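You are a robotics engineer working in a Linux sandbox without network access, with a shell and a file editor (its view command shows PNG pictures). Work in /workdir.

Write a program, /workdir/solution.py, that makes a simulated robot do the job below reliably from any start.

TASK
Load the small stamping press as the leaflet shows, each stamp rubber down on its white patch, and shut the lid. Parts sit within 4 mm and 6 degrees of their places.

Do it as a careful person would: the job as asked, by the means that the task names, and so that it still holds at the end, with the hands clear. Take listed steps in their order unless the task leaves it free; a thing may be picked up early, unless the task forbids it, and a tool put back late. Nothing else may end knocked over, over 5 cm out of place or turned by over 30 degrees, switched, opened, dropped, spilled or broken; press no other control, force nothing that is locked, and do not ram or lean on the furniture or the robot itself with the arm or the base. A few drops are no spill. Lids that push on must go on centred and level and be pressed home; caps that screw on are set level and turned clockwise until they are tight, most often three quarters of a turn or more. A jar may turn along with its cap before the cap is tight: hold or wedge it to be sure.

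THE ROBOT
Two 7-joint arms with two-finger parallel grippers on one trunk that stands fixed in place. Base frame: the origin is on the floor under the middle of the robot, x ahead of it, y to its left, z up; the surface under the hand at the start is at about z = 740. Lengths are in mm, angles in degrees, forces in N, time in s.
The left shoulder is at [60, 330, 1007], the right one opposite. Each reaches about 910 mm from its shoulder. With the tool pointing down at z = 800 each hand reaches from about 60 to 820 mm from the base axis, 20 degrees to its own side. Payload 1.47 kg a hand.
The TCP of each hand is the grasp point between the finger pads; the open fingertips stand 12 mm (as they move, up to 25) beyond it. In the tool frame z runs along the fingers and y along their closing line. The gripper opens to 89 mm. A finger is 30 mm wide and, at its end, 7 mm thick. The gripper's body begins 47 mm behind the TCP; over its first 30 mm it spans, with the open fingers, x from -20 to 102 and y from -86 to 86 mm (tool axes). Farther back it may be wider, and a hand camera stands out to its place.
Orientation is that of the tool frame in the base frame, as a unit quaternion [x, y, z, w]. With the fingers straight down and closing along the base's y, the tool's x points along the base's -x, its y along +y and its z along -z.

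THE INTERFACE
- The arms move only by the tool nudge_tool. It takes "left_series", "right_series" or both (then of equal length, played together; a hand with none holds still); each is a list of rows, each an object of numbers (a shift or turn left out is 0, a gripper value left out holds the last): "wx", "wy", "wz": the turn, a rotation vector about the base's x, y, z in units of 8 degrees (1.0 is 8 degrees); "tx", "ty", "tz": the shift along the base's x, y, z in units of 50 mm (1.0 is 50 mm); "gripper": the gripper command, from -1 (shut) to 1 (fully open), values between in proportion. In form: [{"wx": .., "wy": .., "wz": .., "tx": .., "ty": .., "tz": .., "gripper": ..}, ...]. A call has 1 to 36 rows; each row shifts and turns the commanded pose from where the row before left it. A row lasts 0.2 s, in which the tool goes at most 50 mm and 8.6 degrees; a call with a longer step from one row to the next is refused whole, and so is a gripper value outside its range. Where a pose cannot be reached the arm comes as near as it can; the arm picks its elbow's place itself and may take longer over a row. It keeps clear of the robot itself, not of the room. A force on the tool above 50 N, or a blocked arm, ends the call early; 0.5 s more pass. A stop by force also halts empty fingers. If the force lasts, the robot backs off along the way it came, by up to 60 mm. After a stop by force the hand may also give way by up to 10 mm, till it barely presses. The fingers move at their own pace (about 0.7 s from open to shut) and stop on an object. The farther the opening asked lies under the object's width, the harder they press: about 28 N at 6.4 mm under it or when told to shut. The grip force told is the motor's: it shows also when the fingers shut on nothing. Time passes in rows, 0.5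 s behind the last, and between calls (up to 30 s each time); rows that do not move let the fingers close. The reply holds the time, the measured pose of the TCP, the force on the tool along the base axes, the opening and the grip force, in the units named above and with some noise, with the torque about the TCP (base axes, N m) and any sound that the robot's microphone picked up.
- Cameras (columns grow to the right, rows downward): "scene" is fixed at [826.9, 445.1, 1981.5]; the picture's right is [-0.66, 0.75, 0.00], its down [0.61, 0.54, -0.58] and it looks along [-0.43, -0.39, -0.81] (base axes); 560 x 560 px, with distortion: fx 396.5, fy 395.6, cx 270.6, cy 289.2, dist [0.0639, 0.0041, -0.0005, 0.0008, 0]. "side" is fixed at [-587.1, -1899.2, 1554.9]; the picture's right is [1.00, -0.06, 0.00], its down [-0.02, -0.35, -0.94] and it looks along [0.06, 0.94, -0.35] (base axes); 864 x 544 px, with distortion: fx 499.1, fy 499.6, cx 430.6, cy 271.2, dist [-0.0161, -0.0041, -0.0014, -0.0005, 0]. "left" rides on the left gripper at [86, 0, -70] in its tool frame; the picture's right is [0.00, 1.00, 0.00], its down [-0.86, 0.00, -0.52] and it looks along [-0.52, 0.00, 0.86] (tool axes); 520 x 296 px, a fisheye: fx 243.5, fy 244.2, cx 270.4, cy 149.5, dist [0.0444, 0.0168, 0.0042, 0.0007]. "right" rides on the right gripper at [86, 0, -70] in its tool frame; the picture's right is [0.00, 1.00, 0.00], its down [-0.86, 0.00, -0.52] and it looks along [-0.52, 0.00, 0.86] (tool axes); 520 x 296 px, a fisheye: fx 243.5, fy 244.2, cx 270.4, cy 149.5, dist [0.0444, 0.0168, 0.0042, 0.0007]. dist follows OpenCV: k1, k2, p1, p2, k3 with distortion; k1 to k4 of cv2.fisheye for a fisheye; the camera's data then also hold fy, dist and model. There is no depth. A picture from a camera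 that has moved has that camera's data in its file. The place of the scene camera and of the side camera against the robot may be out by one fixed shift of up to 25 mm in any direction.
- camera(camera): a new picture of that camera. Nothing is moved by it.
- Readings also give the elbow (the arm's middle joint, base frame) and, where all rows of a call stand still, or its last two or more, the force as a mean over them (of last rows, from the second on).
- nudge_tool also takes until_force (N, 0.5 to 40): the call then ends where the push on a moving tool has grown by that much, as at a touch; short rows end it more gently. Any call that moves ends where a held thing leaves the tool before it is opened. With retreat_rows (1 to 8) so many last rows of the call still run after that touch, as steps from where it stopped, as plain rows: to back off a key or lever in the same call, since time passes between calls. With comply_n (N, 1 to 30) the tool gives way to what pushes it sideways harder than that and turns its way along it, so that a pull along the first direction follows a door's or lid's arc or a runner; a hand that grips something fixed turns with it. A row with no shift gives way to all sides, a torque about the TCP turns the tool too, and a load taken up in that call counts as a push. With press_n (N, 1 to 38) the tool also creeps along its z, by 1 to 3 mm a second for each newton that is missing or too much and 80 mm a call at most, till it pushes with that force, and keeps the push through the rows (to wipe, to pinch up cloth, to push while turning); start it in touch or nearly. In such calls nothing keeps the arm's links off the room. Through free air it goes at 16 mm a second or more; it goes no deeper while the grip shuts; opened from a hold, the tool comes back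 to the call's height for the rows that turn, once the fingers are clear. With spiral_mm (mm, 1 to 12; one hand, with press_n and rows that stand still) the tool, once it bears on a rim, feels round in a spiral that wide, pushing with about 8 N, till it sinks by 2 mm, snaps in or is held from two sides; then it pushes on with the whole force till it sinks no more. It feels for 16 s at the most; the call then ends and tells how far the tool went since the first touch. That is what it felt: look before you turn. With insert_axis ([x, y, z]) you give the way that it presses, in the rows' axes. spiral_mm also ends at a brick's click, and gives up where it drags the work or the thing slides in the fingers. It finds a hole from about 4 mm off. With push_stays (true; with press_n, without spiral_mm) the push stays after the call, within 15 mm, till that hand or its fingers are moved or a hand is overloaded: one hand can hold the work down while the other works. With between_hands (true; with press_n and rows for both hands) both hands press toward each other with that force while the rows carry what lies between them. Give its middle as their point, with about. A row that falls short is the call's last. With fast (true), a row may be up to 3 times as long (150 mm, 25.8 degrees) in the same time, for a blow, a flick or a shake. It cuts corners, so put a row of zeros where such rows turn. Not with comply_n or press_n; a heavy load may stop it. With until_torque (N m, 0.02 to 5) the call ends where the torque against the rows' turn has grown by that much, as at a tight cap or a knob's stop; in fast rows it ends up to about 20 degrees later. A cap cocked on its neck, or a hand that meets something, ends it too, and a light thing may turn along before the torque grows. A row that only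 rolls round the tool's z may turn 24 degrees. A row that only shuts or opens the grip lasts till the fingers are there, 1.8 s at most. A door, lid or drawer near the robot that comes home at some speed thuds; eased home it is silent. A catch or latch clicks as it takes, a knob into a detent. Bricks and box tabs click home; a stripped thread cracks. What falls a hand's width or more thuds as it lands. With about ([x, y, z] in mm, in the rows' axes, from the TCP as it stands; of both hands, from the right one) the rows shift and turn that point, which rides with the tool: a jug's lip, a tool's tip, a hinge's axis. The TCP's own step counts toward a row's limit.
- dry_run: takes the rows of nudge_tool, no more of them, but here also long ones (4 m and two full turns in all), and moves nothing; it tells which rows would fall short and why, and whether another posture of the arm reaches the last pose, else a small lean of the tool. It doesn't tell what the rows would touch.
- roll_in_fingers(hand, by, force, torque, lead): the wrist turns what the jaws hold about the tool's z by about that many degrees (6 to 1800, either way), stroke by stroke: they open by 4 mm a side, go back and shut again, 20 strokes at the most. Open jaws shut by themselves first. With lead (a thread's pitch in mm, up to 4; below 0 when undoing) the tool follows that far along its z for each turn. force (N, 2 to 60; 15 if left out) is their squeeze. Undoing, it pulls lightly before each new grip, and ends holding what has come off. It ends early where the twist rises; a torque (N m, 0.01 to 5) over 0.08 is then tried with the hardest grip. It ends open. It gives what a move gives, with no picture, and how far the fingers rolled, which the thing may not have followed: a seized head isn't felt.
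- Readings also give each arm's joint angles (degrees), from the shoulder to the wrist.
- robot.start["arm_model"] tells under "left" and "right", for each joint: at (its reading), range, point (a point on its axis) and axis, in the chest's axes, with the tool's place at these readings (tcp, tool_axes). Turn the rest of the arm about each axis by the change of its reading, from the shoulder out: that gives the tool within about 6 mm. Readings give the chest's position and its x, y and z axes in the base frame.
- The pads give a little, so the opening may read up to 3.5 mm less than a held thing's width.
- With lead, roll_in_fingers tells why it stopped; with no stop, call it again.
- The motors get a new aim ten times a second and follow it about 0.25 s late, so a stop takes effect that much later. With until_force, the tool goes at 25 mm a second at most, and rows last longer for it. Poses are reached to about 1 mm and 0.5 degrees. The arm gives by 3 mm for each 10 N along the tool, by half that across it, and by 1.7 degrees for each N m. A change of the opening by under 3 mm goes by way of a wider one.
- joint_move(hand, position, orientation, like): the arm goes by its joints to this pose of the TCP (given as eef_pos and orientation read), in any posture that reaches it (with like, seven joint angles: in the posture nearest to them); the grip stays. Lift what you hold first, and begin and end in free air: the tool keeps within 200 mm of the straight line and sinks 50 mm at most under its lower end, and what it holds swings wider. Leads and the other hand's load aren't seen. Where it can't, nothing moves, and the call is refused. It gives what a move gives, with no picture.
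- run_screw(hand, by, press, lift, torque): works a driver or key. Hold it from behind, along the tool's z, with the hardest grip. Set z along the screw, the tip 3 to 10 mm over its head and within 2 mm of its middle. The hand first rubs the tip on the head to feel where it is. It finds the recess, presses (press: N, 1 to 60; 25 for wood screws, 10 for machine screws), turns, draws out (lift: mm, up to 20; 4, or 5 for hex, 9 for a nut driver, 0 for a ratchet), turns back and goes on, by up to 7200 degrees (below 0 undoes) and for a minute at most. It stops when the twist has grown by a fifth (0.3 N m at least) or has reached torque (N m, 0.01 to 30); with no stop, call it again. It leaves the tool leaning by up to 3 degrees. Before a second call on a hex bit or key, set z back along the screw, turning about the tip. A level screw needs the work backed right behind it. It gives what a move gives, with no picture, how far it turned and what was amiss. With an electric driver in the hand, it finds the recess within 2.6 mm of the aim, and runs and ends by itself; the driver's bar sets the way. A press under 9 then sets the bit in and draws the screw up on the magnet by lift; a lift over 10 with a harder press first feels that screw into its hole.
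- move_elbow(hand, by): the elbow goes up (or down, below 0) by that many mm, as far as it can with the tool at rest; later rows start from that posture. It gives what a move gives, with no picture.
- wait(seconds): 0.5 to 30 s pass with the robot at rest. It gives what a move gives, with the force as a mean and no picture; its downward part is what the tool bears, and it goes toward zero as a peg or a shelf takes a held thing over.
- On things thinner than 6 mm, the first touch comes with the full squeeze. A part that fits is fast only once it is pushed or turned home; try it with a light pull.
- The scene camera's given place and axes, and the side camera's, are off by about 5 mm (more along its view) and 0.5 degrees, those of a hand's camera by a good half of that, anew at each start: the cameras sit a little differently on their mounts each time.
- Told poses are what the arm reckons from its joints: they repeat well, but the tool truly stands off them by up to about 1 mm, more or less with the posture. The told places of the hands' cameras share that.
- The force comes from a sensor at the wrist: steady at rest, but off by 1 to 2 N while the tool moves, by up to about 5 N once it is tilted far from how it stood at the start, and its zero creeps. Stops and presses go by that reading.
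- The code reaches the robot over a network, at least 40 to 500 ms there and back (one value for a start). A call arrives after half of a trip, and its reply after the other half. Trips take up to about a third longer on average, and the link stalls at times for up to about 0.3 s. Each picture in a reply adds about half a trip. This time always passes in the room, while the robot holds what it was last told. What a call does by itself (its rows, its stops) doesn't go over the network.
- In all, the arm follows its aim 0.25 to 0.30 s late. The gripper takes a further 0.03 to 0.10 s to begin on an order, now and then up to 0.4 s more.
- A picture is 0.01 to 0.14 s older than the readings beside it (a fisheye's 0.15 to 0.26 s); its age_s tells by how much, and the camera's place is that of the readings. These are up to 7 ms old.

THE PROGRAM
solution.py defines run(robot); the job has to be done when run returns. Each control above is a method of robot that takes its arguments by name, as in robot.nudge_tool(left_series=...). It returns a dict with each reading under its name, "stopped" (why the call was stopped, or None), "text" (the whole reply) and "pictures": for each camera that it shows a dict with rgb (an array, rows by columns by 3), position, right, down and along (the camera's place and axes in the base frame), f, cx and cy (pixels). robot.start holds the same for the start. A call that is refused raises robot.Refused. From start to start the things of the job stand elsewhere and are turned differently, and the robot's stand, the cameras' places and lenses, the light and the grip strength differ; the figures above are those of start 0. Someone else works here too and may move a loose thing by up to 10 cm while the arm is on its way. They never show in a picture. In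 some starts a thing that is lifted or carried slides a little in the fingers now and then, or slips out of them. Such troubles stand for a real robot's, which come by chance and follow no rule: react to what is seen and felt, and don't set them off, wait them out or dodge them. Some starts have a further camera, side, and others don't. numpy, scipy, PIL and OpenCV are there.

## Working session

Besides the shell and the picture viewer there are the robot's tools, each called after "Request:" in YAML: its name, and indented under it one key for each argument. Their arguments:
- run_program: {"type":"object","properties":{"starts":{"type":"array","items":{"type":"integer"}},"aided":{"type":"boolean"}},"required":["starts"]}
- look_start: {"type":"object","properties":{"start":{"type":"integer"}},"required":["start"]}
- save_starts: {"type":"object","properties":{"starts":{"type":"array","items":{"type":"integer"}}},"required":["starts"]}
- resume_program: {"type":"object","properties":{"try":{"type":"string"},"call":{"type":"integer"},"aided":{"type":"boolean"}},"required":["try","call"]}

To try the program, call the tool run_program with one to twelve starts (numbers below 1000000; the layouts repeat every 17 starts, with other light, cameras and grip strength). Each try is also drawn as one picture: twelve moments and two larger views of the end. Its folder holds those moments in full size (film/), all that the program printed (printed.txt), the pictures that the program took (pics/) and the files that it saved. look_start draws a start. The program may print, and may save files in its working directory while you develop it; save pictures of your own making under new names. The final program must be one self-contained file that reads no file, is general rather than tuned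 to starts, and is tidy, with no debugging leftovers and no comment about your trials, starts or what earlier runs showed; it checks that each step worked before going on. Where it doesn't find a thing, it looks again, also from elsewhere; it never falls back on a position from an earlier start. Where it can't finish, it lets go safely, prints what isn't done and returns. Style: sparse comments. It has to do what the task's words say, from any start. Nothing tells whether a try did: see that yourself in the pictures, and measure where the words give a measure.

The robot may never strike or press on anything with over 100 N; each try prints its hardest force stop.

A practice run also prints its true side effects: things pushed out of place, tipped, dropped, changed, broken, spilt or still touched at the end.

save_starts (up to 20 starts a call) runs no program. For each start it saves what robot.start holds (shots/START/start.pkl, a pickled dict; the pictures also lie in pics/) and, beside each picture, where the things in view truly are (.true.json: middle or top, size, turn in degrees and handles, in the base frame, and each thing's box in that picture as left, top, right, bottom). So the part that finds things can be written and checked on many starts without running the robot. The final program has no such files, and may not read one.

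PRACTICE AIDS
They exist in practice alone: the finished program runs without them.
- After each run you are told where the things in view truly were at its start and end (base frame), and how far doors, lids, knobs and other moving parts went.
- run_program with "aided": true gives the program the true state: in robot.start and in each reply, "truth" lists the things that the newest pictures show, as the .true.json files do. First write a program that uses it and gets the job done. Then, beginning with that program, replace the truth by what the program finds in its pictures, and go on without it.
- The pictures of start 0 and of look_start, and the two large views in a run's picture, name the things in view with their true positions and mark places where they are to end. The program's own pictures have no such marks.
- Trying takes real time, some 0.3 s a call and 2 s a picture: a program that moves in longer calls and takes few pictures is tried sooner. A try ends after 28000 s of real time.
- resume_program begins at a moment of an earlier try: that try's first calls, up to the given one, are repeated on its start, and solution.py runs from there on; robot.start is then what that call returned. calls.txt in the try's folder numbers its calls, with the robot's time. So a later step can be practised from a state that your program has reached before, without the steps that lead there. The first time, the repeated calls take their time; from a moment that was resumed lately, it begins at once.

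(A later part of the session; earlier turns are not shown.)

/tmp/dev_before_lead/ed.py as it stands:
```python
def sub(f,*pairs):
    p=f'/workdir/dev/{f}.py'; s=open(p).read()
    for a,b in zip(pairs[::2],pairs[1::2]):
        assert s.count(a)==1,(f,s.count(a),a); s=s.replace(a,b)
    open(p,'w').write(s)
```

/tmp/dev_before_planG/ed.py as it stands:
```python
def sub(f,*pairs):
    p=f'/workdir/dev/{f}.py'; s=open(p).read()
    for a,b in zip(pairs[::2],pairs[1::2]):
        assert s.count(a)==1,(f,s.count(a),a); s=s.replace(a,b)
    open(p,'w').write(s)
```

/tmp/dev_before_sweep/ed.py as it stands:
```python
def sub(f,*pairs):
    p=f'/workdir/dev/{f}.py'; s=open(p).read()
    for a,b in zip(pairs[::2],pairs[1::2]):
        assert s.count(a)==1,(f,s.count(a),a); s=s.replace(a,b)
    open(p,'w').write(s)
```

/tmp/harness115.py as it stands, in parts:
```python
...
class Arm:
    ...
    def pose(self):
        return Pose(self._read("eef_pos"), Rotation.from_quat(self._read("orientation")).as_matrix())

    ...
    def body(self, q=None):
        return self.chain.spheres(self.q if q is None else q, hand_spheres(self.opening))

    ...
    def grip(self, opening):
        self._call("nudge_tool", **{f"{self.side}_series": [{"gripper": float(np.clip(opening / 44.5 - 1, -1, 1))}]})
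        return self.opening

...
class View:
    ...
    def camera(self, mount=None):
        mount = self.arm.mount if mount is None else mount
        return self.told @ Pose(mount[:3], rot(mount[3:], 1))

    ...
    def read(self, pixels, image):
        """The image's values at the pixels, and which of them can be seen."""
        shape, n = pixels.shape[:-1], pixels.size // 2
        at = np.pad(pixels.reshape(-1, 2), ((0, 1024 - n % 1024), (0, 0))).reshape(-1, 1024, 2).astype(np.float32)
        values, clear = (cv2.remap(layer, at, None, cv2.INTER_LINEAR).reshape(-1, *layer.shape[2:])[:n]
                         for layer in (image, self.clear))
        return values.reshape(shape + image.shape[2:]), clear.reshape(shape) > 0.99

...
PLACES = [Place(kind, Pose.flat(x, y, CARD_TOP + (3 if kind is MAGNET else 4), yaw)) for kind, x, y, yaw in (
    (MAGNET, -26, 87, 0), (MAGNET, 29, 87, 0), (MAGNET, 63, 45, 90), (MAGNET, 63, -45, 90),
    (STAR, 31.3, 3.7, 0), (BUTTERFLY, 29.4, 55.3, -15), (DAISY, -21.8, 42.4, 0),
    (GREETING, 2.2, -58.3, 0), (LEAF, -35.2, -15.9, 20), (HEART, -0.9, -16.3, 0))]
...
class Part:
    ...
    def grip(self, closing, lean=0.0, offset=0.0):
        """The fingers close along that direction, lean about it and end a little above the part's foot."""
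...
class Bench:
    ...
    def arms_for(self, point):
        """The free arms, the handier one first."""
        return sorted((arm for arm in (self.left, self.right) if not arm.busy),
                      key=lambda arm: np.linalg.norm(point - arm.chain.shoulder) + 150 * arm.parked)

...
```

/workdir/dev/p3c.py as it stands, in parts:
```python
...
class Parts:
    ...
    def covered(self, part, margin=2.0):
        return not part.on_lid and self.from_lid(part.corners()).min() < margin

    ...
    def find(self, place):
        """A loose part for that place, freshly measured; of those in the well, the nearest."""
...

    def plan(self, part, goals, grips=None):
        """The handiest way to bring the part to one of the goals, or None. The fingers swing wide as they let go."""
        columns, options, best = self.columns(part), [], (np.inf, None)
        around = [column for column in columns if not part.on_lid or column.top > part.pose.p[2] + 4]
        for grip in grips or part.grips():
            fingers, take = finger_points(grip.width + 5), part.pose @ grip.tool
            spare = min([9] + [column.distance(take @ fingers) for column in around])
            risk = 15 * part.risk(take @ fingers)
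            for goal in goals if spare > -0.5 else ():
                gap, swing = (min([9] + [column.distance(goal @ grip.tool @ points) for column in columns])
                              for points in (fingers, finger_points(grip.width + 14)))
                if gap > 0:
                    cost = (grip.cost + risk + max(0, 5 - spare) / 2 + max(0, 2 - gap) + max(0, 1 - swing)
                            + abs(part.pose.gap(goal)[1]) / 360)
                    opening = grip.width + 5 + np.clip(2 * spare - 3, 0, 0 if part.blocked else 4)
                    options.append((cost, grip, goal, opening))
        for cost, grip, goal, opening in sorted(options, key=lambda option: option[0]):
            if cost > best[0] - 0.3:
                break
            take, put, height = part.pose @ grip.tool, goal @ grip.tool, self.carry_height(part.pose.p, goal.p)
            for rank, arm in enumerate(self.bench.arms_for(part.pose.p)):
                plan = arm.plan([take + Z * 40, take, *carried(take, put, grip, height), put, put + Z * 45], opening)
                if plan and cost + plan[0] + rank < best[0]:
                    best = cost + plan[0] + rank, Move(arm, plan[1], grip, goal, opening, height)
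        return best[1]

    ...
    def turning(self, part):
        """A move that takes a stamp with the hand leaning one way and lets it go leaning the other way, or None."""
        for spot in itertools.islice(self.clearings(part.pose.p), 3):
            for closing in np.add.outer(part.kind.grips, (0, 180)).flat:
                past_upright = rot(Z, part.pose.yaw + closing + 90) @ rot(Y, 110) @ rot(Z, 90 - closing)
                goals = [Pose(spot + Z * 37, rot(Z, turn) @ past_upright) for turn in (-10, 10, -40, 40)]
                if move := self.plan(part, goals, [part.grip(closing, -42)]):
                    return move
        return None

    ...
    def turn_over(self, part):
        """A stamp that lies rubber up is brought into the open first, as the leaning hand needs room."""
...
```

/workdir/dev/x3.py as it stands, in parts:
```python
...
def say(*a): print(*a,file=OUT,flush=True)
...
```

Request:
run_program:
  starts: [583,584,585,586,587,588,589,590,591,592]
  aided: true

```text
start 583: the program ran to its end; ended at 496 s after 318 calls; force stops 0; side effects: none; picture: runs/118_start583/film.png
truly, at the start (base frame, mm): small stamping press middle [678.0, -73.0, 749.0], turned -90.0 degrees; daisy rubber stamp middle [745.0, 262.0, 752.0], turned 90.0 degrees; butterfly rubber stamp middle [745.0, 198.0, 752.0], turned 90.0 degrees; star rubber stamp middle [746.0, 134.0, 752.0], turned 90.0 degrees; leaf rubber stamp middle [678.0, 270.0, 752.0], turned 90.0 degrees; heart rubber stamp middle [677.0, 222.0, 752.0], turned 90.0 degrees; greeting rubber stamp middle [678.0, 148.0, 752.0], turned 90.0 degrees; teal magnet middle [707.0, 355.0, 744.0], turned -148.0 degrees; teal magnet middle [523.0, 306.0, 744.0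], turned -122.0 degrees; teal magnet middle [800.0, 170.0, 746.0], turned -96.0 degrees; teal magnet middle [552.0, 90.0, 751.0], turned 95.0 degrees; lilac card panel middle [639.0, -412.0, 803.0], turned -78.0 degrees; magnetic grid sheet middle [648.0, -451.0, 820.0], turned -78.0 degrees; thick foam pad middle [657.0, -490.0, 820.0], turned 102.0 degrees; stamp board middle [660.0, 200.0, 744.0], turned -90.0 degrees; small press lid middle [678.0, -262.0, 760.0], turned to 178.0 degrees (shut 0.0, open 178.0)
truly, at the end (base frame, mm): small stamping press middle [678.0, -73.0, 749.0], turned -90.0 degrees; daisy rubber stamp middle [376.0, 263.0, 744.0], turned 103.0 degrees; butterfly rubber stamp middle [745.0, 198.0, 752.0], turned 90.0 degrees; star rubber stamp middle [747.0, 134.0, 752.0], turned 90.0 degrees; leaf rubber stamp middle [678.0, 270.0, 752.0], turned 90.0 degrees; heart rubber stamp middle [445.0, 218.0, 744.0], turned 104.0 degrees; greeting rubber stamp middle [678.0, 148.0, 752.0], turned 90.0 degrees; teal magnet middle [707.0, 355.0, 744.0], turned -148.0 degrees; teal magnet middle [523.0, 306.0, 744.0], turned -122.0 degrees; teal magnet middle [800.0, 170.0, 746.0], turned -96.0 degrees; teal magnet middle [551.0, 87.0, 750.0], turned 76.0 degrees; lilac card panel middle [639.0, -412.0, 803.0], turned -78.0 degrees; magnetic grid sheet middle [648.0, -451.0, 820.0], turned -78.0 degrees; thick foam pad middle [657.0, -490.0, 820.0], turned 102.0 degrees; stamp board middle [660.0, 200.0, 744.0], turned -90.0 degrees; teal napkin middle [667.0, 462.0, 762.0], its own corners [[576.0, 526.0, 783.0], [590.0, 397.0, 744.0], [749.0, 404.0, 744.0], [724.0, 523.0, 744.0]], 29% lying open
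truly, parts that move: small press lid turns from 0 (shut) to 178 (open) degrees: 178 at the start, 178 to 178 on the way, 178 at the end
he:180>90>0 he:0>0>0 da:180>0>0 da:0>0>0

start 584: the program ran to its end; ended at 451 s after 268 calls; force stops 0; side effects: none; picture: runs/118_start584/film.png
truly, at the start (base frame, mm): small stamping press middle [550.0, -2.0, 749.0], turned 92.0 degrees; daisy rubber stamp middle [745.0, 412.0, 752.0], turned 90.0 degrees; butterfly rubber stamp middle [745.0, 348.0, 752.0], turned 90.0 degrees; star rubber stamp middle [747.0, 284.0, 752.0], turned 90.0 degrees; leaf rubber stamp middle [678.0, 420.0, 752.0], turned 90.0 degrees; heart rubber stamp middle [678.0, 372.0, 752.0], turned 90.0 degrees; greeting rubber stamp middle [678.0, 298.0, 752.0], turned 90.0 degrees; teal magnet middle [619.0, 321.0, 752.0], turned -139.0 degrees; teal magnet middle [682.0, 517.0, 744.0], turned -50.0 degrees; teal magnet middle [581.0, 487.0, 744.0], turned 111.0 degrees; teal magnet middle [699.0, 99.0, 744.0], turned 105.0 degrees; lilac card panel middle [611.0, -245.0, 803.0], turned -67.0 degrees; magnetic grid sheet middle [626.0, -282.0, 820.0], turned -67.0 degrees; thick foam pad middle [642.0, -319.0, 820.0], turned 113.0 degrees; sheet holder middle [626.0, -282.0, 756.0], turned -67.0 degrees; small press lid middle [544.0, 188.0, 760.0], turned to 178.0 degrees (shut 0.0, open 178.0)
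truly, at the end (base frame, mm): small stamping press middle [550.0, -2.0, 749.0], turned 92.0 degrees; daisy rubber stamp middle [745.0, 412.0, 752.0], turned 90.0 degrees; butterfly rubber stamp middle [745.0, 348.0, 752.0], turned 90.0 degrees; star rubber stamp middle [425.0, 353.0, 744.0], turned -70.0 degrees; leaf rubber stamp middle [363.0, 209.0, 744.0], turned 168.0 degrees; greeting rubber stamp middle [678.0, 298.0, 752.0], turned 90.0 degrees; teal magnet middle [699.0, 99.0, 744.0], turned 105.0 degrees; lilac card panel middle [611.0, -245.0, 803.0], turned -67.0 degrees; magnetic grid sheet middle [626.0, -282.0, 820.0], turned -67.0 degrees; thick foam pad middle [642.0, -319.0, 820.0], turned 113.0 degrees; small press lid middle [544.0, 188.0, 760.0], turned to 178.0 degrees (shut 0.0, open 178.0); stamp board middle [660.0, 350.0, 744.0], turned -90.0 degrees
truly, parts that move: small press lid turns from 0 (shut) to 178 (open) degrees: 178 at the start, 178 to 178 on the way, 178 at the end
st:180>0>0 st:0>90>180 le:None>0>0 le:0>180>180

start 585: the program ran to its end; ended at 1101 s after 579 calls; force stops 0; side effects: none; picture: runs/118_start585/film.png
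truly, at the start (base frame, mm): small stamping press middle [608.0, -35.0, 749.0], turned 171.0 degrees; daisy rubber stamp middle [695.0, 412.0, 752.0], turned 90.0 degrees; butterfly rubber stamp middle [695.0, 348.0, 752.0], turned 90.0 degrees; star rubber stamp middle [696.0, 284.0, 752.0], turned 90.0 degrees; leaf rubber stamp middle [628.0, 420.0, 752.0], turned 90.0 degrees; heart rubber stamp middle [627.0, 372.0, 752.0], turned 90.0 degrees; greeting rubber stamp middle [628.0, 298.0, 752.0], turned 90.0 degrees; teal magnet middle [525.0, 260.0, 752.0], turned -170.0 degrees; teal magnet middle [384.0, 363.0, 744.0], turned -1.0 degrees; teal magnet middle [450.0, 225.0, 744.0], turned 91.0 degrees; teal magnet middle [452.0, 85.0, 744.0], turned 56.0 degrees; lilac card panel middle [598.0, -253.0, 803.0], turned -77.0 degrees; magnetic grid sheet middle [607.0, -292.0, 820.0], turned -77.0 degrees; thick foam pad middle [615.0, -331.0, 820.0], turned 103.0 degrees; small press lid middle [421.0, -5.0, 760.0], turned to 178.0 degrees (shut 0.0, open 178.0); stamp board middle [610.0, 350.0, 744.0], turned -90.0 degrees
truly, at the end (base frame, mm): small stamping press middle [607.0, -34.0, 749.0], turned 171.0 degrees; daisy rubber stamp middle [695.0, 412.0, 752.0], turned 90.0 degrees; butterfly rubber stamp middle [695.0, 348.0, 752.0], turned 90.0 degrees; star rubber stamp middle [332.0, 210.0, 744.0], turned 171.0 degrees; leaf rubber stamp middle [628.0, 420.0, 752.0], turned 90.0 degrees; heart rubber stamp middle [627.0, 372.0, 752.0], turned 90.0 degrees; greeting rubber stamp middle [342.0, 201.0, 752.0], turned 124.0 degrees; teal magnet middle [525.0, 260.0, 752.0], turned -170.0 degrees; teal magnet middle [384.0, 363.0, 744.0], turned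 -1.0 degrees; teal magnet middle [450.0, 225.0, 744.0], turned 91.0 degrees; teal magnet middle [509.0, 159.0, 744.0], turned 56.0 degrees; lilac card panel middle [598.0, -253.0, 803.0], turned -77.0 degrees; magnetic grid sheet middle [607.0, -292.0, 820.0], turned -77.0 degrees; thick foam pad middle [615.0, -331.0, 820.0], turned 103.0 degrees; small press lid middle [420.0, -6.0, 760.0], turned to 178.0 degrees (shut 0.0, open 178.0); sheet holder middle [607.0, -292.0, 756.0], turned -77.0 degrees
truly, parts that move: small press lid turns from 0 (shut) to 178 (open) degrees: 178 at the start, 44.8 to 178 on the way, 178 at the end; brown carton back bottom flap turns from 90 (shut) to 0 (open) degrees: 0 at the start, 0 to 0 on the way, 0 at the end
st:180>90>0 st:0>180>180 gr:180>9>9 gr:9>14>0 T
 125lost

start 586: the program ran to its end; ended at 496 s after 337 calls; force stops 0; side effects: none; picture: runs/118_start586/film.png
truly, at the start (base frame, mm): small stamping press middle [524.0, -31.0, 749.0], turned 114.0 degrees; daisy rubber stamp middle [695.0, 362.0, 752.0], turned 90.0 degrees; butterfly rubber stamp middle [695.0, 298.0, 752.0], turned 90.0 degrees; star rubber stamp middle [697.0, 234.0, 752.0], turned 90.0 degrees; leaf rubber stamp middle [628.0, 370.0, 752.0], turned 90.0 degrees; heart rubber stamp middle [628.0, 322.0, 752.0], turned 90.0 degrees; greeting rubber stamp middle [628.0, 248.0, 752.0], turned 90.0 degrees; teal magnet middle [761.0, 440.0, 744.0], turned 138.0 degrees; teal magnet middle [723.0, 46.0, 744.0], turned -56.0 degrees; teal magnet middle [721.0, 110.0, 744.0], turned 83.0 degrees; teal magnet middle [678.0, 143.0, 744.0], turned 109.0 degrees; lilac card panel middle [578.0, -310.0,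 803.0], turned -95.0 degrees; magnetic grid sheet middle [574.0, -349.0, 820.0], turned -95.0 degrees; thick foam pad middle [570.0, -389.0, 820.0], turned 85.0 degrees; small press lid middle [446.0, 142.0, 760.0], turned to 178.0 degrees (shut 0.0, open 178.0); sheet holder middle [574.0, -349.0, 756.0], turned -95.0 degrees
truly, at the end (base frame, mm): small stamping press middle [524.0, -31.0, 749.0], turned 114.0 degrees; daisy rubber stamp middle [695.0, 362.0, 752.0], turned 90.0 degrees; butterfly rubber stamp middle [387.0, 346.0, 744.0], turned 166.0 degrees; star rubber stamp middle [697.0, 234.0, 752.0], turned 90.0 degrees; leaf rubber stamp middle [346.0, 304.0, 744.0], turned -141.0 degrees; heart rubber stamp middle [628.0, 322.0, 752.0], turned 90.0 degrees; greeting rubber stamp middle [628.0, 248.0, 752.0], turned 90.0 degrees; teal magnet middle [761.0, 440.0, 744.0], turned 138.0 degrees; teal magnet middle [723.0, 46.0, 744.0], turned -56.0 degrees; teal magnet middle [721.0, 110.0, 744.0], turned 83.0 degrees; teal magnet middle [678.0, 143.0, 744.0], turned 109.0 degrees; lilac card panel middle [578.0, -310.0, 803.0], turned -95.0 degrees; magnetic grid sheet middle [574.0, -349.0, 820.0], turned -95.0 degrees; thick foam pad middle [570.0, -389.0, 820.0], turned 85.0 degrees; small press lid middle [446.0, 142.0, 760.0], turned to 178.0 degrees (shut 0.0, open 178.0); stamp board middle [610.0, 300.0, 744.0], turned -90.0 degrees
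truly, parts that move: small press lid turns from 0 (shut) to 178 (open) degrees: 178 at the start, 178 to 178 on the way, 178 at the end
bu:180>0>0 bu:0>180>180 le:180>0>0 le:0>180>180

start 587: the program ran to its end; ended at 482 s after 286 calls; force stops 0; side effects: none; picture: runs/118_start587/film.png
truly, at the start (base frame, mm): small stamping press middle [555.0, 66.0, 749.0], turned -73.0 degrees; daisy rubber stamp middle [745.0, 412.0, 752.0], turned 90.0 degrees; butterfly rubber stamp middle [745.0, 348.0, 752.0], turned 90.0 degrees; star rubber stamp middle [746.0, 284.0, 752.0], turned 90.0 degrees; leaf rubber stamp middle [678.0, 420.0, 752.0], turned 90.0 degrees; heart rubber stamp middle [677.0, 372.0, 752.0], turned 90.0 degrees; greeting rubber stamp middle [678.0, 298.0, 752.0], turned 90.0 degrees; teal magnet middle [444.0, 241.0, 744.0], turned -154.0 degrees; teal magnet middle [683.0, 504.0, 744.0], turned 54.0 degrees; teal magnet middle [831.0, 427.0, 744.0], turned 144.0 degrees; teal magnet middle [530.0, 455.0, 750.0], turned 128.0 degrees; lilac card panel middle [638.0, -250.0, 803.0], turned -89.0 degrees; magnetic grid sheet middle [639.0, -290.0, 820.0], turned 91.0 degrees; thick foam pad middle [640.0, -330.0, 820.0], turned 92.0 degrees; small press lid middle [611.0, -115.0, 760.0], turned to 178.0 degrees (shut 0.0, open 178.0); stamp board middle [660.0, 350.0, 744.0], turned -90.0 degrees
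truly, at the end (base frame, mm): small stamping press middle [555.0, 66.0, 749.0], turned -73.0 degrees; daisy rubber stamp middle [745.0, 412.0, 752.0], turned 90.0 degrees; butterfly rubber stamp middle [309.0, 84.0, 744.0], turned 159.0 degrees; star rubber stamp middle [746.0, 284.0, 752.0], turned 90.0 degrees; leaf rubber stamp middle [336.0, 200.0, 744.0], turned -141.0 degrees; heart rubber stamp middle [677.0, 372.0, 752.0], turned 90.0 degrees; greeting rubber stamp middle [678.0, 298.0, 752.0], turned 90.0 degrees; teal magnet middle [444.0, 241.0, 744.0], turned -154.0 degrees; teal magnet middle [683.0, 504.0, 744.0], turned 54.0 degrees; teal magnet middle [831.0, 427.0, 744.0], turned 144.0 degrees; teal magnet middle [529.0, 455.0, 750.0], turned 128.0 degrees; lilac card panel middle [638.0, -250.0, 803.0], turned -89.0 degrees; magnetic grid sheet middle [639.0, -290.0, 820.0], turned 91.0 degrees; thick foam pad middle [640.0, -330.0, 820.0], turned 92.0 degrees; stamp board middle [660.0, 350.0, 744.0], turned -90.0 degrees; cut-out holder middle [570.0, 45.0, 529.0], turned -90.0 degrees
truly, parts that move: small press lid turns from 0 (shut) to 178 (open) degrees: 178 at the start, 178 to 178 on the way, 178 at the end
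bu:180>0>0 bu:0>180>180 le:180>0>0 le:0>180>180

start 588: the program ran to its end; ended at 580 s after 318 calls; force stops 0; side effects: none; picture: runs/118_start588/film.png
truly, at the start (base frame, mm): small stamping press middle [406.0, 0.0, 749.0], turned 79.0 degrees; daisy rubber stamp middle [695.0, 412.0, 752.0], turned 90.0 degrees; butterfly rubber stamp middle [695.0, 348.0, 752.0], turned 90.0 degrees; star rubber stamp middle [697.0, 284.0, 752.0], turned 90.0 degrees; leaf rubber stamp middle [628.0, 420.0, 752.0], turned 90.0 degrees; heart rubber stamp middle [628.0, 372.0, 752.0], turned 90.0 degrees; greeting rubber stamp middle [628.0, 298.0, 752.0], turned 90.0 degrees; teal magnet middle [446.0, 205.0, 744.0], turned -30.0 degrees; teal magnet middle [756.0, 360.0, 744.0], turned -135.0 degrees; teal magnet middle [460.0, 282.0, 744.0], turned -84.0 degrees; teal magnet middle [384.0, 310.0, 744.0], turned 97.0 degrees; lilac card panel middle [579.0, -231.0, 803.0], turned -114.0 degrees; magnetic grid sheet middle [562.0, -268.0, 820.0], turned -114.0 degrees; thick foam pad middle [546.0, -304.0, 820.0], turned 66.0 degrees; sheet holder middle [562.0, -268.0, 756.0], turned -114.0 degrees; small press lid middle [441.0, 187.0, 760.0], turned to 178.0 degrees (shut 0.0, open 178.0)
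truly, at the end (base frame, mm): small stamping press middle [406.0, 0.0, 749.0], turned 79.0 degrees; daisy rubber stamp middle [397.0, 409.0, 744.0], turned -178.0 degrees; butterfly rubber stamp middle [364.0, 460.0, 744.0], turned 163.0 degrees; star rubber stamp middle [697.0, 284.0, 752.0], turned 90.0 degrees; leaf rubber stamp middle [628.0, 420.0, 752.0], turned 90.0 degrees; heart rubber stamp middle [628.0, 372.0, 752.0], turned 90.0 degrees; greeting rubber stamp middle [628.0, 298.0, 752.0], turned 90.0 degrees; teal magnet middle [446.0, 205.0, 744.0], turned -30.0 degrees; teal magnet middle [756.0, 360.0, 744.0], turned -135.0 degrees; teal magnet middle [460.0, 282.0, 744.0], turned -84.0 degrees; teal magnet middle [384.0, 310.0, 744.0], turned 97.0 degrees; lilac card panel middle [579.0, -231.0, 803.0], turned -114.0 degrees; magnetic grid sheet middle [562.0, -268.0, 820.0], turned -114.0 degrees; thick foam pad middle [546.0, -304.0, 820.0], turned 66.0 degrees; small press lid middle [441.0, 187.0, 760.0], turned to 178.0 degrees (shut 0.0, open 178.0); stamp board middle [610.0, 350.0, 744.0], turned -90.0 degrees
truly, parts that move: small press lid turns from 0 (shut) to 178 (open) degrees: 178 at the start, 178 to 178 on the way, 178 at the end
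bu:180>0>0 bu:0>180>180 da:None>0>0 da:0>180>180
 334lost

start 589: the program ran to its end; ended at 502 s after 306 calls; force stops 0; side effects: none; picture: runs/118_start589/film.png
truly, at the start (base frame, mm): small stamping press middle [587.0, -175.0, 749.0], turned 165.0 degrees; daisy rubber stamp middle [695.0, 312.0, 752.0], turned 90.0 degrees; butterfly rubber stamp middle [695.0, 248.0, 752.0], turned 90.0 degrees; star rubber stamp middle [696.0, 184.0, 752.0], turned 90.0 degrees; leaf rubber stamp middle [628.0, 320.0, 752.0], turned 90.0 degrees; heart rubber stamp middle [627.0, 272.0, 752.0], turned 90.0 degrees; greeting rubber stamp middle [628.0, 198.0, 752.0], turned 90.0 degrees; teal magnet middle [493.0, 320.0, 752.0], turned 131.0 degrees; teal magnet middle [452.0, 63.0, 744.0], turned 148.0 degrees; teal magnet middle [643.0, 127.0, 748.0], turned 57.0 degrees; teal magnet middle [766.0, 303.0, 744.0], turned -90.0 degrees; lilac card panel middle [616.0, -370.0, 803.0], turned -98.0 degrees; magnetic grid sheet middle [610.0, -410.0, 820.0], turned -98.0 degrees; thick foam pad middle [605.0, -449.0, 820.0], turned 82.0 degrees; sheet holder middle [610.0, -410.0, 756.0], turned -98.0 degrees; small press lid middle [404.0, -126.0, 760.0], turned to 178.0 degrees (shut 0.0, open 178.0)
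truly, at the end (base frame, mm): small stamping press middle [587.0, -175.0, 749.0], turned 165.0 degrees; daisy rubber stamp middle [695.0, 312.0, 752.0], turned 90.0 degrees; butterfly rubber stamp middle [695.0, 248.0, 752.0], turned 90.0 degrees; star rubber stamp middle [319.0, 290.0, 744.0], turned 79.0 degrees; leaf rubber stamp middle [628.0, 320.0, 752.0], turned 90.0 degrees; heart rubber stamp middle [627.0, 272.0, 752.0], turned 90.0 degrees; greeting rubber stamp middle [399.0, 237.0, 744.0], turned 120.0 degrees; teal magnet middle [493.0, 320.0, 752.0], turned 131.0 degrees; teal magnet middle [452.0, 63.0, 744.0], turned 148.0 degrees; teal magnet middle [643.0, 127.0, 748.0], turned 57.0 degrees; teal magnet middle [766.0, 303.0, 744.0], turned -90.0 degrees; lilac card panel middle [616.0, -370.0, 803.0], turned -98.0 degrees; magnetic grid sheet middle [610.0, -410.0, 820.0], turned -98.0 degrees; thick foam pad middle [605.0, -449.0, 820.0], turned 82.0 degrees; stamp board middle [610.0, 250.0, 744.0], turned -90.0 degrees; teal napkin middle [616.0, 512.0, 762.0], its own corners [[526.0, 576.0, 783.0], [540.0, 447.0, 744.0], [699.0, 454.0, 744.0], [674.0, 573.0, 744.0]], 29% lying open
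truly, parts that move: small press lid turns from 0 (shut) to 178 (open) degrees: 178 at the start, 178 to 178 on the way, 178 at the end
st:180>90>0 st:0>90>180 gr:180>0>0 gr:0>180>180

start 590: the program ran to its end; ended at 436 s after 269 calls; force stops 0; side effects: none; picture: runs/118_start590/film.png
truly, at the start (base frame, mm): small stamping press middle [604.0, -25.0, 749.0], turned 148.0 degrees; daisy rubber stamp middle [745.0, 362.0, 752.0], turned 90.0 degrees; butterfly rubber stamp middle [745.0, 298.0, 752.0], turned 90.0 degrees; star rubber stamp middle [746.0, 234.0, 752.0], turned 90.0 degrees; leaf rubber stamp middle [678.0, 370.0, 752.0], turned 90.0 degrees; heart rubber stamp middle [677.0, 322.0, 752.0], turned 90.0 degrees; greeting rubber stamp middle [678.0, 248.0, 752.0], turned 90.0 degrees; teal magnet middle [685.0, 167.0, 744.0], turned -113.0 degrees; teal magnet middle [825.0, 398.0, 744.0], turned 10.0 degrees; teal magnet middle [524.0, 368.0, 749.0], turned -140.0 degrees; teal magnet middle [395.0, 282.0, 744.0], turned -170.0 degrees; lilac card panel middle [666.0, -291.0, 803.0], turned -81.0 degrees; magnetic grid sheet middle [672.0, -330.0, 820.0], turned -81.0 degrees; thick foam pad middle [679.0, -370.0, 820.0], turned 99.0 degrees; stamp board middle [660.0, 300.0, 744.0], turned -90.0 degrees; small press lid middle [443.0, 76.0, 760.0], turned to 178.0 degrees (shut 0.0, open 178.0)
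truly, at the end (base frame, mm): small stamping press middle [604.0, -25.0, 749.0], turned 148.0 degrees; daisy rubber stamp middle [348.0, 356.0, 744.0], turned 136.0 degrees; butterfly rubber stamp middle [745.0, 298.0, 752.0], turned 90.0 degrees; star rubber stamp middle [746.0, 234.0, 752.0], turned 90.0 degrees; leaf rubber stamp middle [678.0, 370.0, 752.0], turned 90.0 degrees; heart rubber stamp middle [454.0, 402.0, 744.0], turned 65.0 degrees; greeting rubber stamp middle [678.0, 248.0, 752.0], turned 90.0 degrees; teal magnet middle [685.0, 167.0, 744.0], turned -113.0 degrees; teal magnet middle [825.0, 398.0, 744.0], turned 10.0 degrees; teal magnet middle [524.0, 368.0, 749.0], turned -140.0 degrees; teal magnet middle [395.0, 282.0, 744.0], turned -170.0 degrees; lilac card panel middle [666.0, -291.0, 803.0], turned -81.0 degrees; magnetic grid sheet middle [672.0, -330.0, 820.0], turned -81.0 degrees; thick foam pad middle [679.0, -370.0, 820.0], turned 99.0 degrees; stamp board middle [660.0, 300.0, 744.0], turned -90.0 degrees; small press lid middle [443.0, 76.0, 760.0], turned to 178.0 degrees (shut 0.0, open 178.0)
truly, parts that move: small press lid turns from 0 (shut) to 178 (open) degrees: 178 at the start, 178 to 178 on the way, 178 at the end
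he:180>90>0 he:0>180>180 da:None>0>0 da:0>180>180

start 591: the program ran to its end; ended at 601 s after 313 calls; force stops 0; side effects: none; picture: runs/118_start591/film.png
truly, at the start (base frame, mm): small stamping press middle [589.0, -37.0, 749.0], turned 122.0 degrees; daisy rubber stamp middle [695.0, 362.0, 752.0], turned 90.0 degrees; butterfly rubber stamp middle [695.0, 298.0, 752.0], turned 90.0 degrees; star rubber stamp middle [696.0, 234.0, 752.0], turned 90.0 degrees; leaf rubber stamp middle [628.0, 370.0, 752.0], turned 90.0 degrees; heart rubber stamp middle [627.0, 322.0, 752.0], turned 90.0 degrees; greeting rubber stamp middle [628.0, 248.0, 752.0], turned 90.0 degrees; teal magnet middle [706.0, 423.0, 746.0], turned -171.0 degrees; teal magnet middle [385.0, 242.0, 744.0], turned -19.0 degrees; teal magnet middle [475.0, 304.0, 744.0], turned -86.0 degrees; teal magnet middle [606.0, 445.0, 744.0], turned 50.0 degrees; lilac card panel middle [646.0, -293.0, 803.0], turned -102.0 degrees; magnetic grid sheet middle [637.0, -332.0, 820.0], turned -102.0 degrees; thick foam pad middle [629.0, -372.0, 820.0], turned 78.0 degrees; small press lid middle [488.0, 124.0, 760.0], turned to 178.0 degrees (shut 0.0, open 178.0); sheet holder middle [637.0, -332.0, 756.0], turned -102.0 degrees
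truly, at the end (base frame, mm): small stamping press middle [589.0, -37.0, 749.0], turned 122.0 degrees; daisy rubber stamp middle [347.0, 335.0, 744.0], turned 33.0 degrees; butterfly rubber stamp middle [342.0, 461.0, 744.0], turned -97.0 degrees; star rubber stamp middle [696.0, 234.0, 752.0], turned 90.0 degrees; leaf rubber stamp middle [628.0, 370.0, 752.0], turned 90.0 degrees; heart rubber stamp middle [627.0, 322.0, 752.0], turned 90.0 degrees; greeting rubber stamp middle [628.0, 248.0, 752.0], turned 90.0 degrees; teal magnet middle [706.0, 423.0, 746.0], turned -171.0 degrees; teal magnet middle [385.0, 242.0, 744.0], turned -19.0 degrees; teal magnet middle [475.0, 304.0, 744.0], turned -86.0 degrees; teal magnet middle [606.0, 445.0, 744.0], turned 50.0 degrees; lilac card panel middle [646.0, -293.0, 803.0], turned -102.0 degrees; magnetic grid sheet middle [637.0, -332.0, 820.0], turned -102.0 degrees; thick foam pad middle [629.0, -372.0, 820.0], turned 78.0 degrees; stamp board middle [610.0, 300.0, 744.0], turned -90.0 degrees; small press lid middle [488.0, 124.0, 760.0], turned to 178.0 degrees (shut 0.0, open 178.0)
truly, parts that move: small press lid turns from 0 (shut) to 178 (open) degrees: 178 at the start, 178 to 178 on the way, 178 at the end
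bu:180>0>0 bu:0>180>180 da:180>0>0 da:0>0>0

start 592: the program ran to its end; ended at 642 s after 402 calls; force stops 0; side effects: none; picture: runs/118_start592/film.png
truly, at the start (base frame, mm): small stamping press middle [517.0, -57.0, 749.0], turned 106.0 degrees; daisy rubber stamp middle [695.0, 362.0, 752.0], turned 90.0 degrees; butterfly rubber stamp middle [695.0, 298.0, 752.0], turned 90.0 degrees; star rubber stamp middle [697.0, 234.0, 752.0], turned 90.0 degrees; leaf rubber stamp middle [628.0, 370.0, 752.0], turned 90.0 degrees; heart rubber stamp middle [628.0, 322.0, 752.0], turned 90.0 degrees; greeting rubber stamp middle [628.0, 248.0, 752.0], turned 90.0 degrees; teal magnet middle [432.0, 222.0, 744.0], turned 161.0 degrees; teal magnet middle [757.0, 315.0, 744.0], turned -126.0 degrees; teal magnet middle [552.0, 287.0, 752.0], turned -168.0 degrees; teal magnet middle [489.0, 284.0, 752.0], turned 50.0 degrees; lilac card panel middle [578.0, -277.0, 803.0], turned -90.0 degrees; magnetic grid sheet middle [578.0, -317.0, 820.0], turned -90.0 degrees; thick foam pad middle [578.0, -357.0, 820.0], turned 90.0 degrees; small press lid middle [464.0, 125.0, 760.0], turned to 178.0 degrees (shut 0.0, open 178.0); sheet holder middle [578.0, -317.0, 756.0], turned -90.0 degrees
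truly, at the end (base frame, mm): small stamping press middle [517.0, -57.0, 749.0], turned 106.0 degrees; daisy rubber stamp middle [695.0, 362.0, 752.0], turned 90.0 degrees; butterfly rubber stamp middle [695.0, 298.0, 752.0], turned 90.0 degrees; star rubber stamp middle [420.0, 326.0, 744.0], turned -124.0 degrees; leaf rubber stamp middle [628.0, 370.0, 752.0], turned 90.0 degrees; heart rubber stamp middle [627.0, 322.0, 752.0], turned 90.0 degrees; greeting rubber stamp middle [402.0, 395.0, 744.0], turned 179.0 degrees; teal magnet middle [432.0, 222.0, 744.0], turned 161.0 degrees; teal magnet middle [757.0, 315.0, 744.0], turned -126.0 degrees; teal magnet middle [552.0, 287.0, 752.0], turned -168.0 degrees; teal magnet middle [489.0, 284.0, 752.0], turned 50.0 degrees; lilac card panel middle [578.0, -277.0, 803.0], turned -90.0 degrees; magnetic grid sheet middle [578.0, -317.0, 820.0], turned -90.0 degrees; thick foam pad middle [578.0, -357.0, 820.0], turned 90.0 degrees; stamp board middle [610.0, 300.0, 744.0], turned -90.0 degrees; small press lid middle [464.0, 125.0, 760.0], turned to 178.0 degrees (shut 0.0, open 178.0)
truly, parts that move: small press lid turns from 0 (shut) to 178 (open) degrees: 178 at the start, 178 to 178 on the way, 178 at the end
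st:180>0>0 st:0>180>180 gr:None>180>180 gr:180>180>180
```

```bash
cd /workdir; grep -hE "NOTE|STOP|TROUBLE" runs/118_start*/trace.txt | cut -c1-150; grep -c REFUSED runs/118_start*/trace.txt | tr '\n' ' '; for s in 585 592 583 591; do echo; echo == $s; grep -E "FOUND|LANDED|FLIP|ASIDE|MISS|TROUBLE|brush| put " runs/118_start$s/trace.txt | cut -c1-130 | tail -13; done
```

```text
  TROUBLE the greeting stamp is not to be found
runs/118_start583/trace.txt:2 runs/118_start584/trace.txt:0 runs/118_start585/trace.txt:0 runs/118_start586/trace.txt:25 runs/118_start587/trace.txt:0 runs/118_start588/trace.txt:0 runs/118_start589/trace.txt:5 runs/118_start590/trace.txt:0 runs/118_start591/trace.txt:0 runs/118_start592/trace.txt:0 
== 585
  ASIDE 17
  FOUND the greeting stamp False [510.  175.7 745.2] -40 true ([510.0, 175.0, 744.0], 140.0, 180)
372 put [ 0.9 -0.8 19.6] [ 0.5 -0.1  1.7]  r o18.1 |greeti hand[13.5 -0.3 25.2] y1 t70
  LANDED (9, 36, 0)
389 brush [-39.2  22.9   0.8]  l o0.0
  FLIP gr:180>9>9 [-18.  10.   5.]
  FOUND the greeting stamp True [359.4 197.4 748.1] -30 true ([360.0, 197.0, 749.0], 150.0, 9)
443 put [62.8 26.6  6.7] [ 0.4 -0.1  2.5]  r o18.1 |greeti hand[10.8 -0.7 21.6] y27 t46
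  LANDED (14, 17, -19)
460 brush [-37.6  13.8   1.4]  l o0.0
  FLIP gr:9>14>0 [ 3. 19.  8.]
770 put [-0.1 -0.3 -0.1] [0.  0.2 0.1]  l o11.9 |teal m hand[-1.1 -0.4 24.3] y-0 t0
  TROUBLE the greeting stamp is not to be found

== 592
420 put [ 0.8  0.4 -0.4] [-0.2 -0.2  0.8]  l o18.0 |greeti hand[ 1.3 -0.3 23.1] y0 t180
  ASIDE 19
  FOUND the greeting stamp False [407.  385.8 744.2] 10 true None
475 put [ 18.8 -39.6  -2.6] [ 0.2 -0.4  0.3]  r o18.0
  LANDED (180, 22, 4)
492 brush [-28.6 -33.9   0.5]  l o0.0
  FLIP gr:None>180>180 [-2. -8.  0.]
  FOUND the greeting stamp False [407.4 385.8 744.4] 9 true ([407.0, 386.0, 744.0], -171.0, 180)
582 put [ 17.4 -34.7  -1.2] [-0.2  0.1  1.3]  r o18.0 |greeti hand[13.7 -0.3 23. ] y10 t168
  LANDED (180, 22, -2)
600 brush [-30.1 -34.3   0.9]  l o0.0
  FLIP gr:180>180>180 [-6. -4.  0.]
  FOUND the greeting stamp False [402.3 395.2 744.1] -1 true ([402.0, 395.0, 744.0], 179.0, 180)

== 583
326 put [ 0.4 -0.1 -0.9] [ 0.  -0.5  0.1]  l o39.9 |daisy  hand[-0.9  0.3 20.4] y-89 t179
  ASIDE 18
  FOUND the daisy stamp False [450.9 284.3 744.7] -40 true ([450.0, 284.0, 744.0], 141.0, 180)
368 put [-0.   0.2 -5. ] [-0.1 -0.5  0.7]  l o39.9 |daisy  hand[12.4  0.5 22.6] y90 t70
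  LANDED (0, 17, 2)
382 brush [22.  39.4  0.1]  l o0.0
  FLIP da:180>0>0 [-0.  3.  0.]
  FOUND the daisy stamp True [392.6 276.4 743.7] 165 true ([392.0, 276.0, 744.0], -21.0, 0)
431 put [18.8  8.3  2. ] [0.  0.6 1. ]  r o39.6 |daisy  hand[13.1 -0.4 22.3] y-60 t94
  LANDED (0, -28, 7)
450 brush [-36.9 -26.3   0.6]  l o0.0
  FLIP da:0>0>0 [40. 18.  0.]
  FOUND the daisy stamp True [376.9 264.  743. ] -88 true ([376.0, 263.0, 744.0], 103.0, 0)

== 591
398 put [-0.5 -0.1 -1.1] [-0.3  0.6  0.6]  l o39.9 |daisy  hand[-0.4 -0.4 21.2] y90 t179
  ASIDE 21
  FOUND the daisy stamp False [389.1 299.5 745.3] -40 true ([389.0, 300.0, 744.0], 140.0, 180)
452 put [ 0.3  0.1 -4.6] [ 0.7  3.8 -1.2]  l o39.9 |daisy  hand[13.1  0.8 22.4] y89 t70
  LANDED (0, 20, 1)
469 brush [22.  39.1  0.6]  l o0.0
  FLIP da:180>0>0 [1. 5. 0.]
  FOUND the daisy stamp True [349.2 367.6 743.5] 167 true ([349.0, 368.0, 744.0], -27.0, 0)
529 put [40.5 25.4  3.4] [-1.6  1.8  0.7]  r o40.3 |daisy  hand[12.1 -0.3 21. ] y80 t59
  LANDED (0, -1, 26)
548 brush [-36.4 -27.2   0.6]  l o0.0
  FLIP da:0>0>0 [ 29. -11.   0.]
  FOUND the daisy stamp True [347.2 335.  743.7] -51 true ([347.0, 335.0, 744.0], 33.0, 0)
```

```bash
cd /workdir && python3 - <<'EOF'
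exec(open('dev/ed.py').read())
sub('p3c', 'def plan(self, part, goals, grips=None):', 'def plan(self, part, goals, grips=None, arms=None):',
 'enumerate(self.bench.arms_for(part.pose.p)):\n                plan = arm.plan([take + Z * 40', 'enumerate(arms or self.bench.arms_for(part.pose.p)):\n                plan = arm.plan([take + Z * 40',
 '''leaning the other way, or None."""
''', '''leaning the other way, or None.
        The right arm cannot lean that far across the body."""
''',
 '[part.grip(closing, -42)]):', '[part.grip(closing, -42)], [self.bench.left]):')
EOF
cat > dev/x_flip2.py <<'EOF'

_load=Parts.load
def load(P,places):
    b=P.bench; robot=b.left.robot
    if len(places)>4:
        rng=np.random.default_rng(int(abs(b.left.chain.at).sum()*10+b.press.p[0]*100))
        place=PLACES[4+rng.integers(6)]; kind=place.kind
        def true():
            t=[t for t in robot.camera(camera='scene')['truth'] if kind.name.split()[1]+' rubber' in t['name']]
            return t[0]['tilt'] if t else None
        for _ in range(6):
            try:
                part=P.find(place)
                if part.upturned or P.covered(part,15): break
                part.kind.stamp=kind; part.kind=kind.sides[1]; k0=part.kind
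                try: P.turn_over(part)
                finally: flipped=part.kind is not k0; part.kind=kind
                if flipped: break
            except Miss: pass
        EV.append(f"[{kind.name[4:8]} {true()}]"); say('FORCED',EV[-1])
        turn=P.turn_over
        def traced(part):
            k0=part.kind; r=turn(part); EV.append(f"F{true()}" if part.kind is not k0 else 'A'); say('TURN',EV[-1],r); return r
        P.turn_over=traced
    _load(P,places)
Parts.load=load
EOF
sh mk.sh dev/x3.py dev/x_flip2.py
```

```text
(no output)
```

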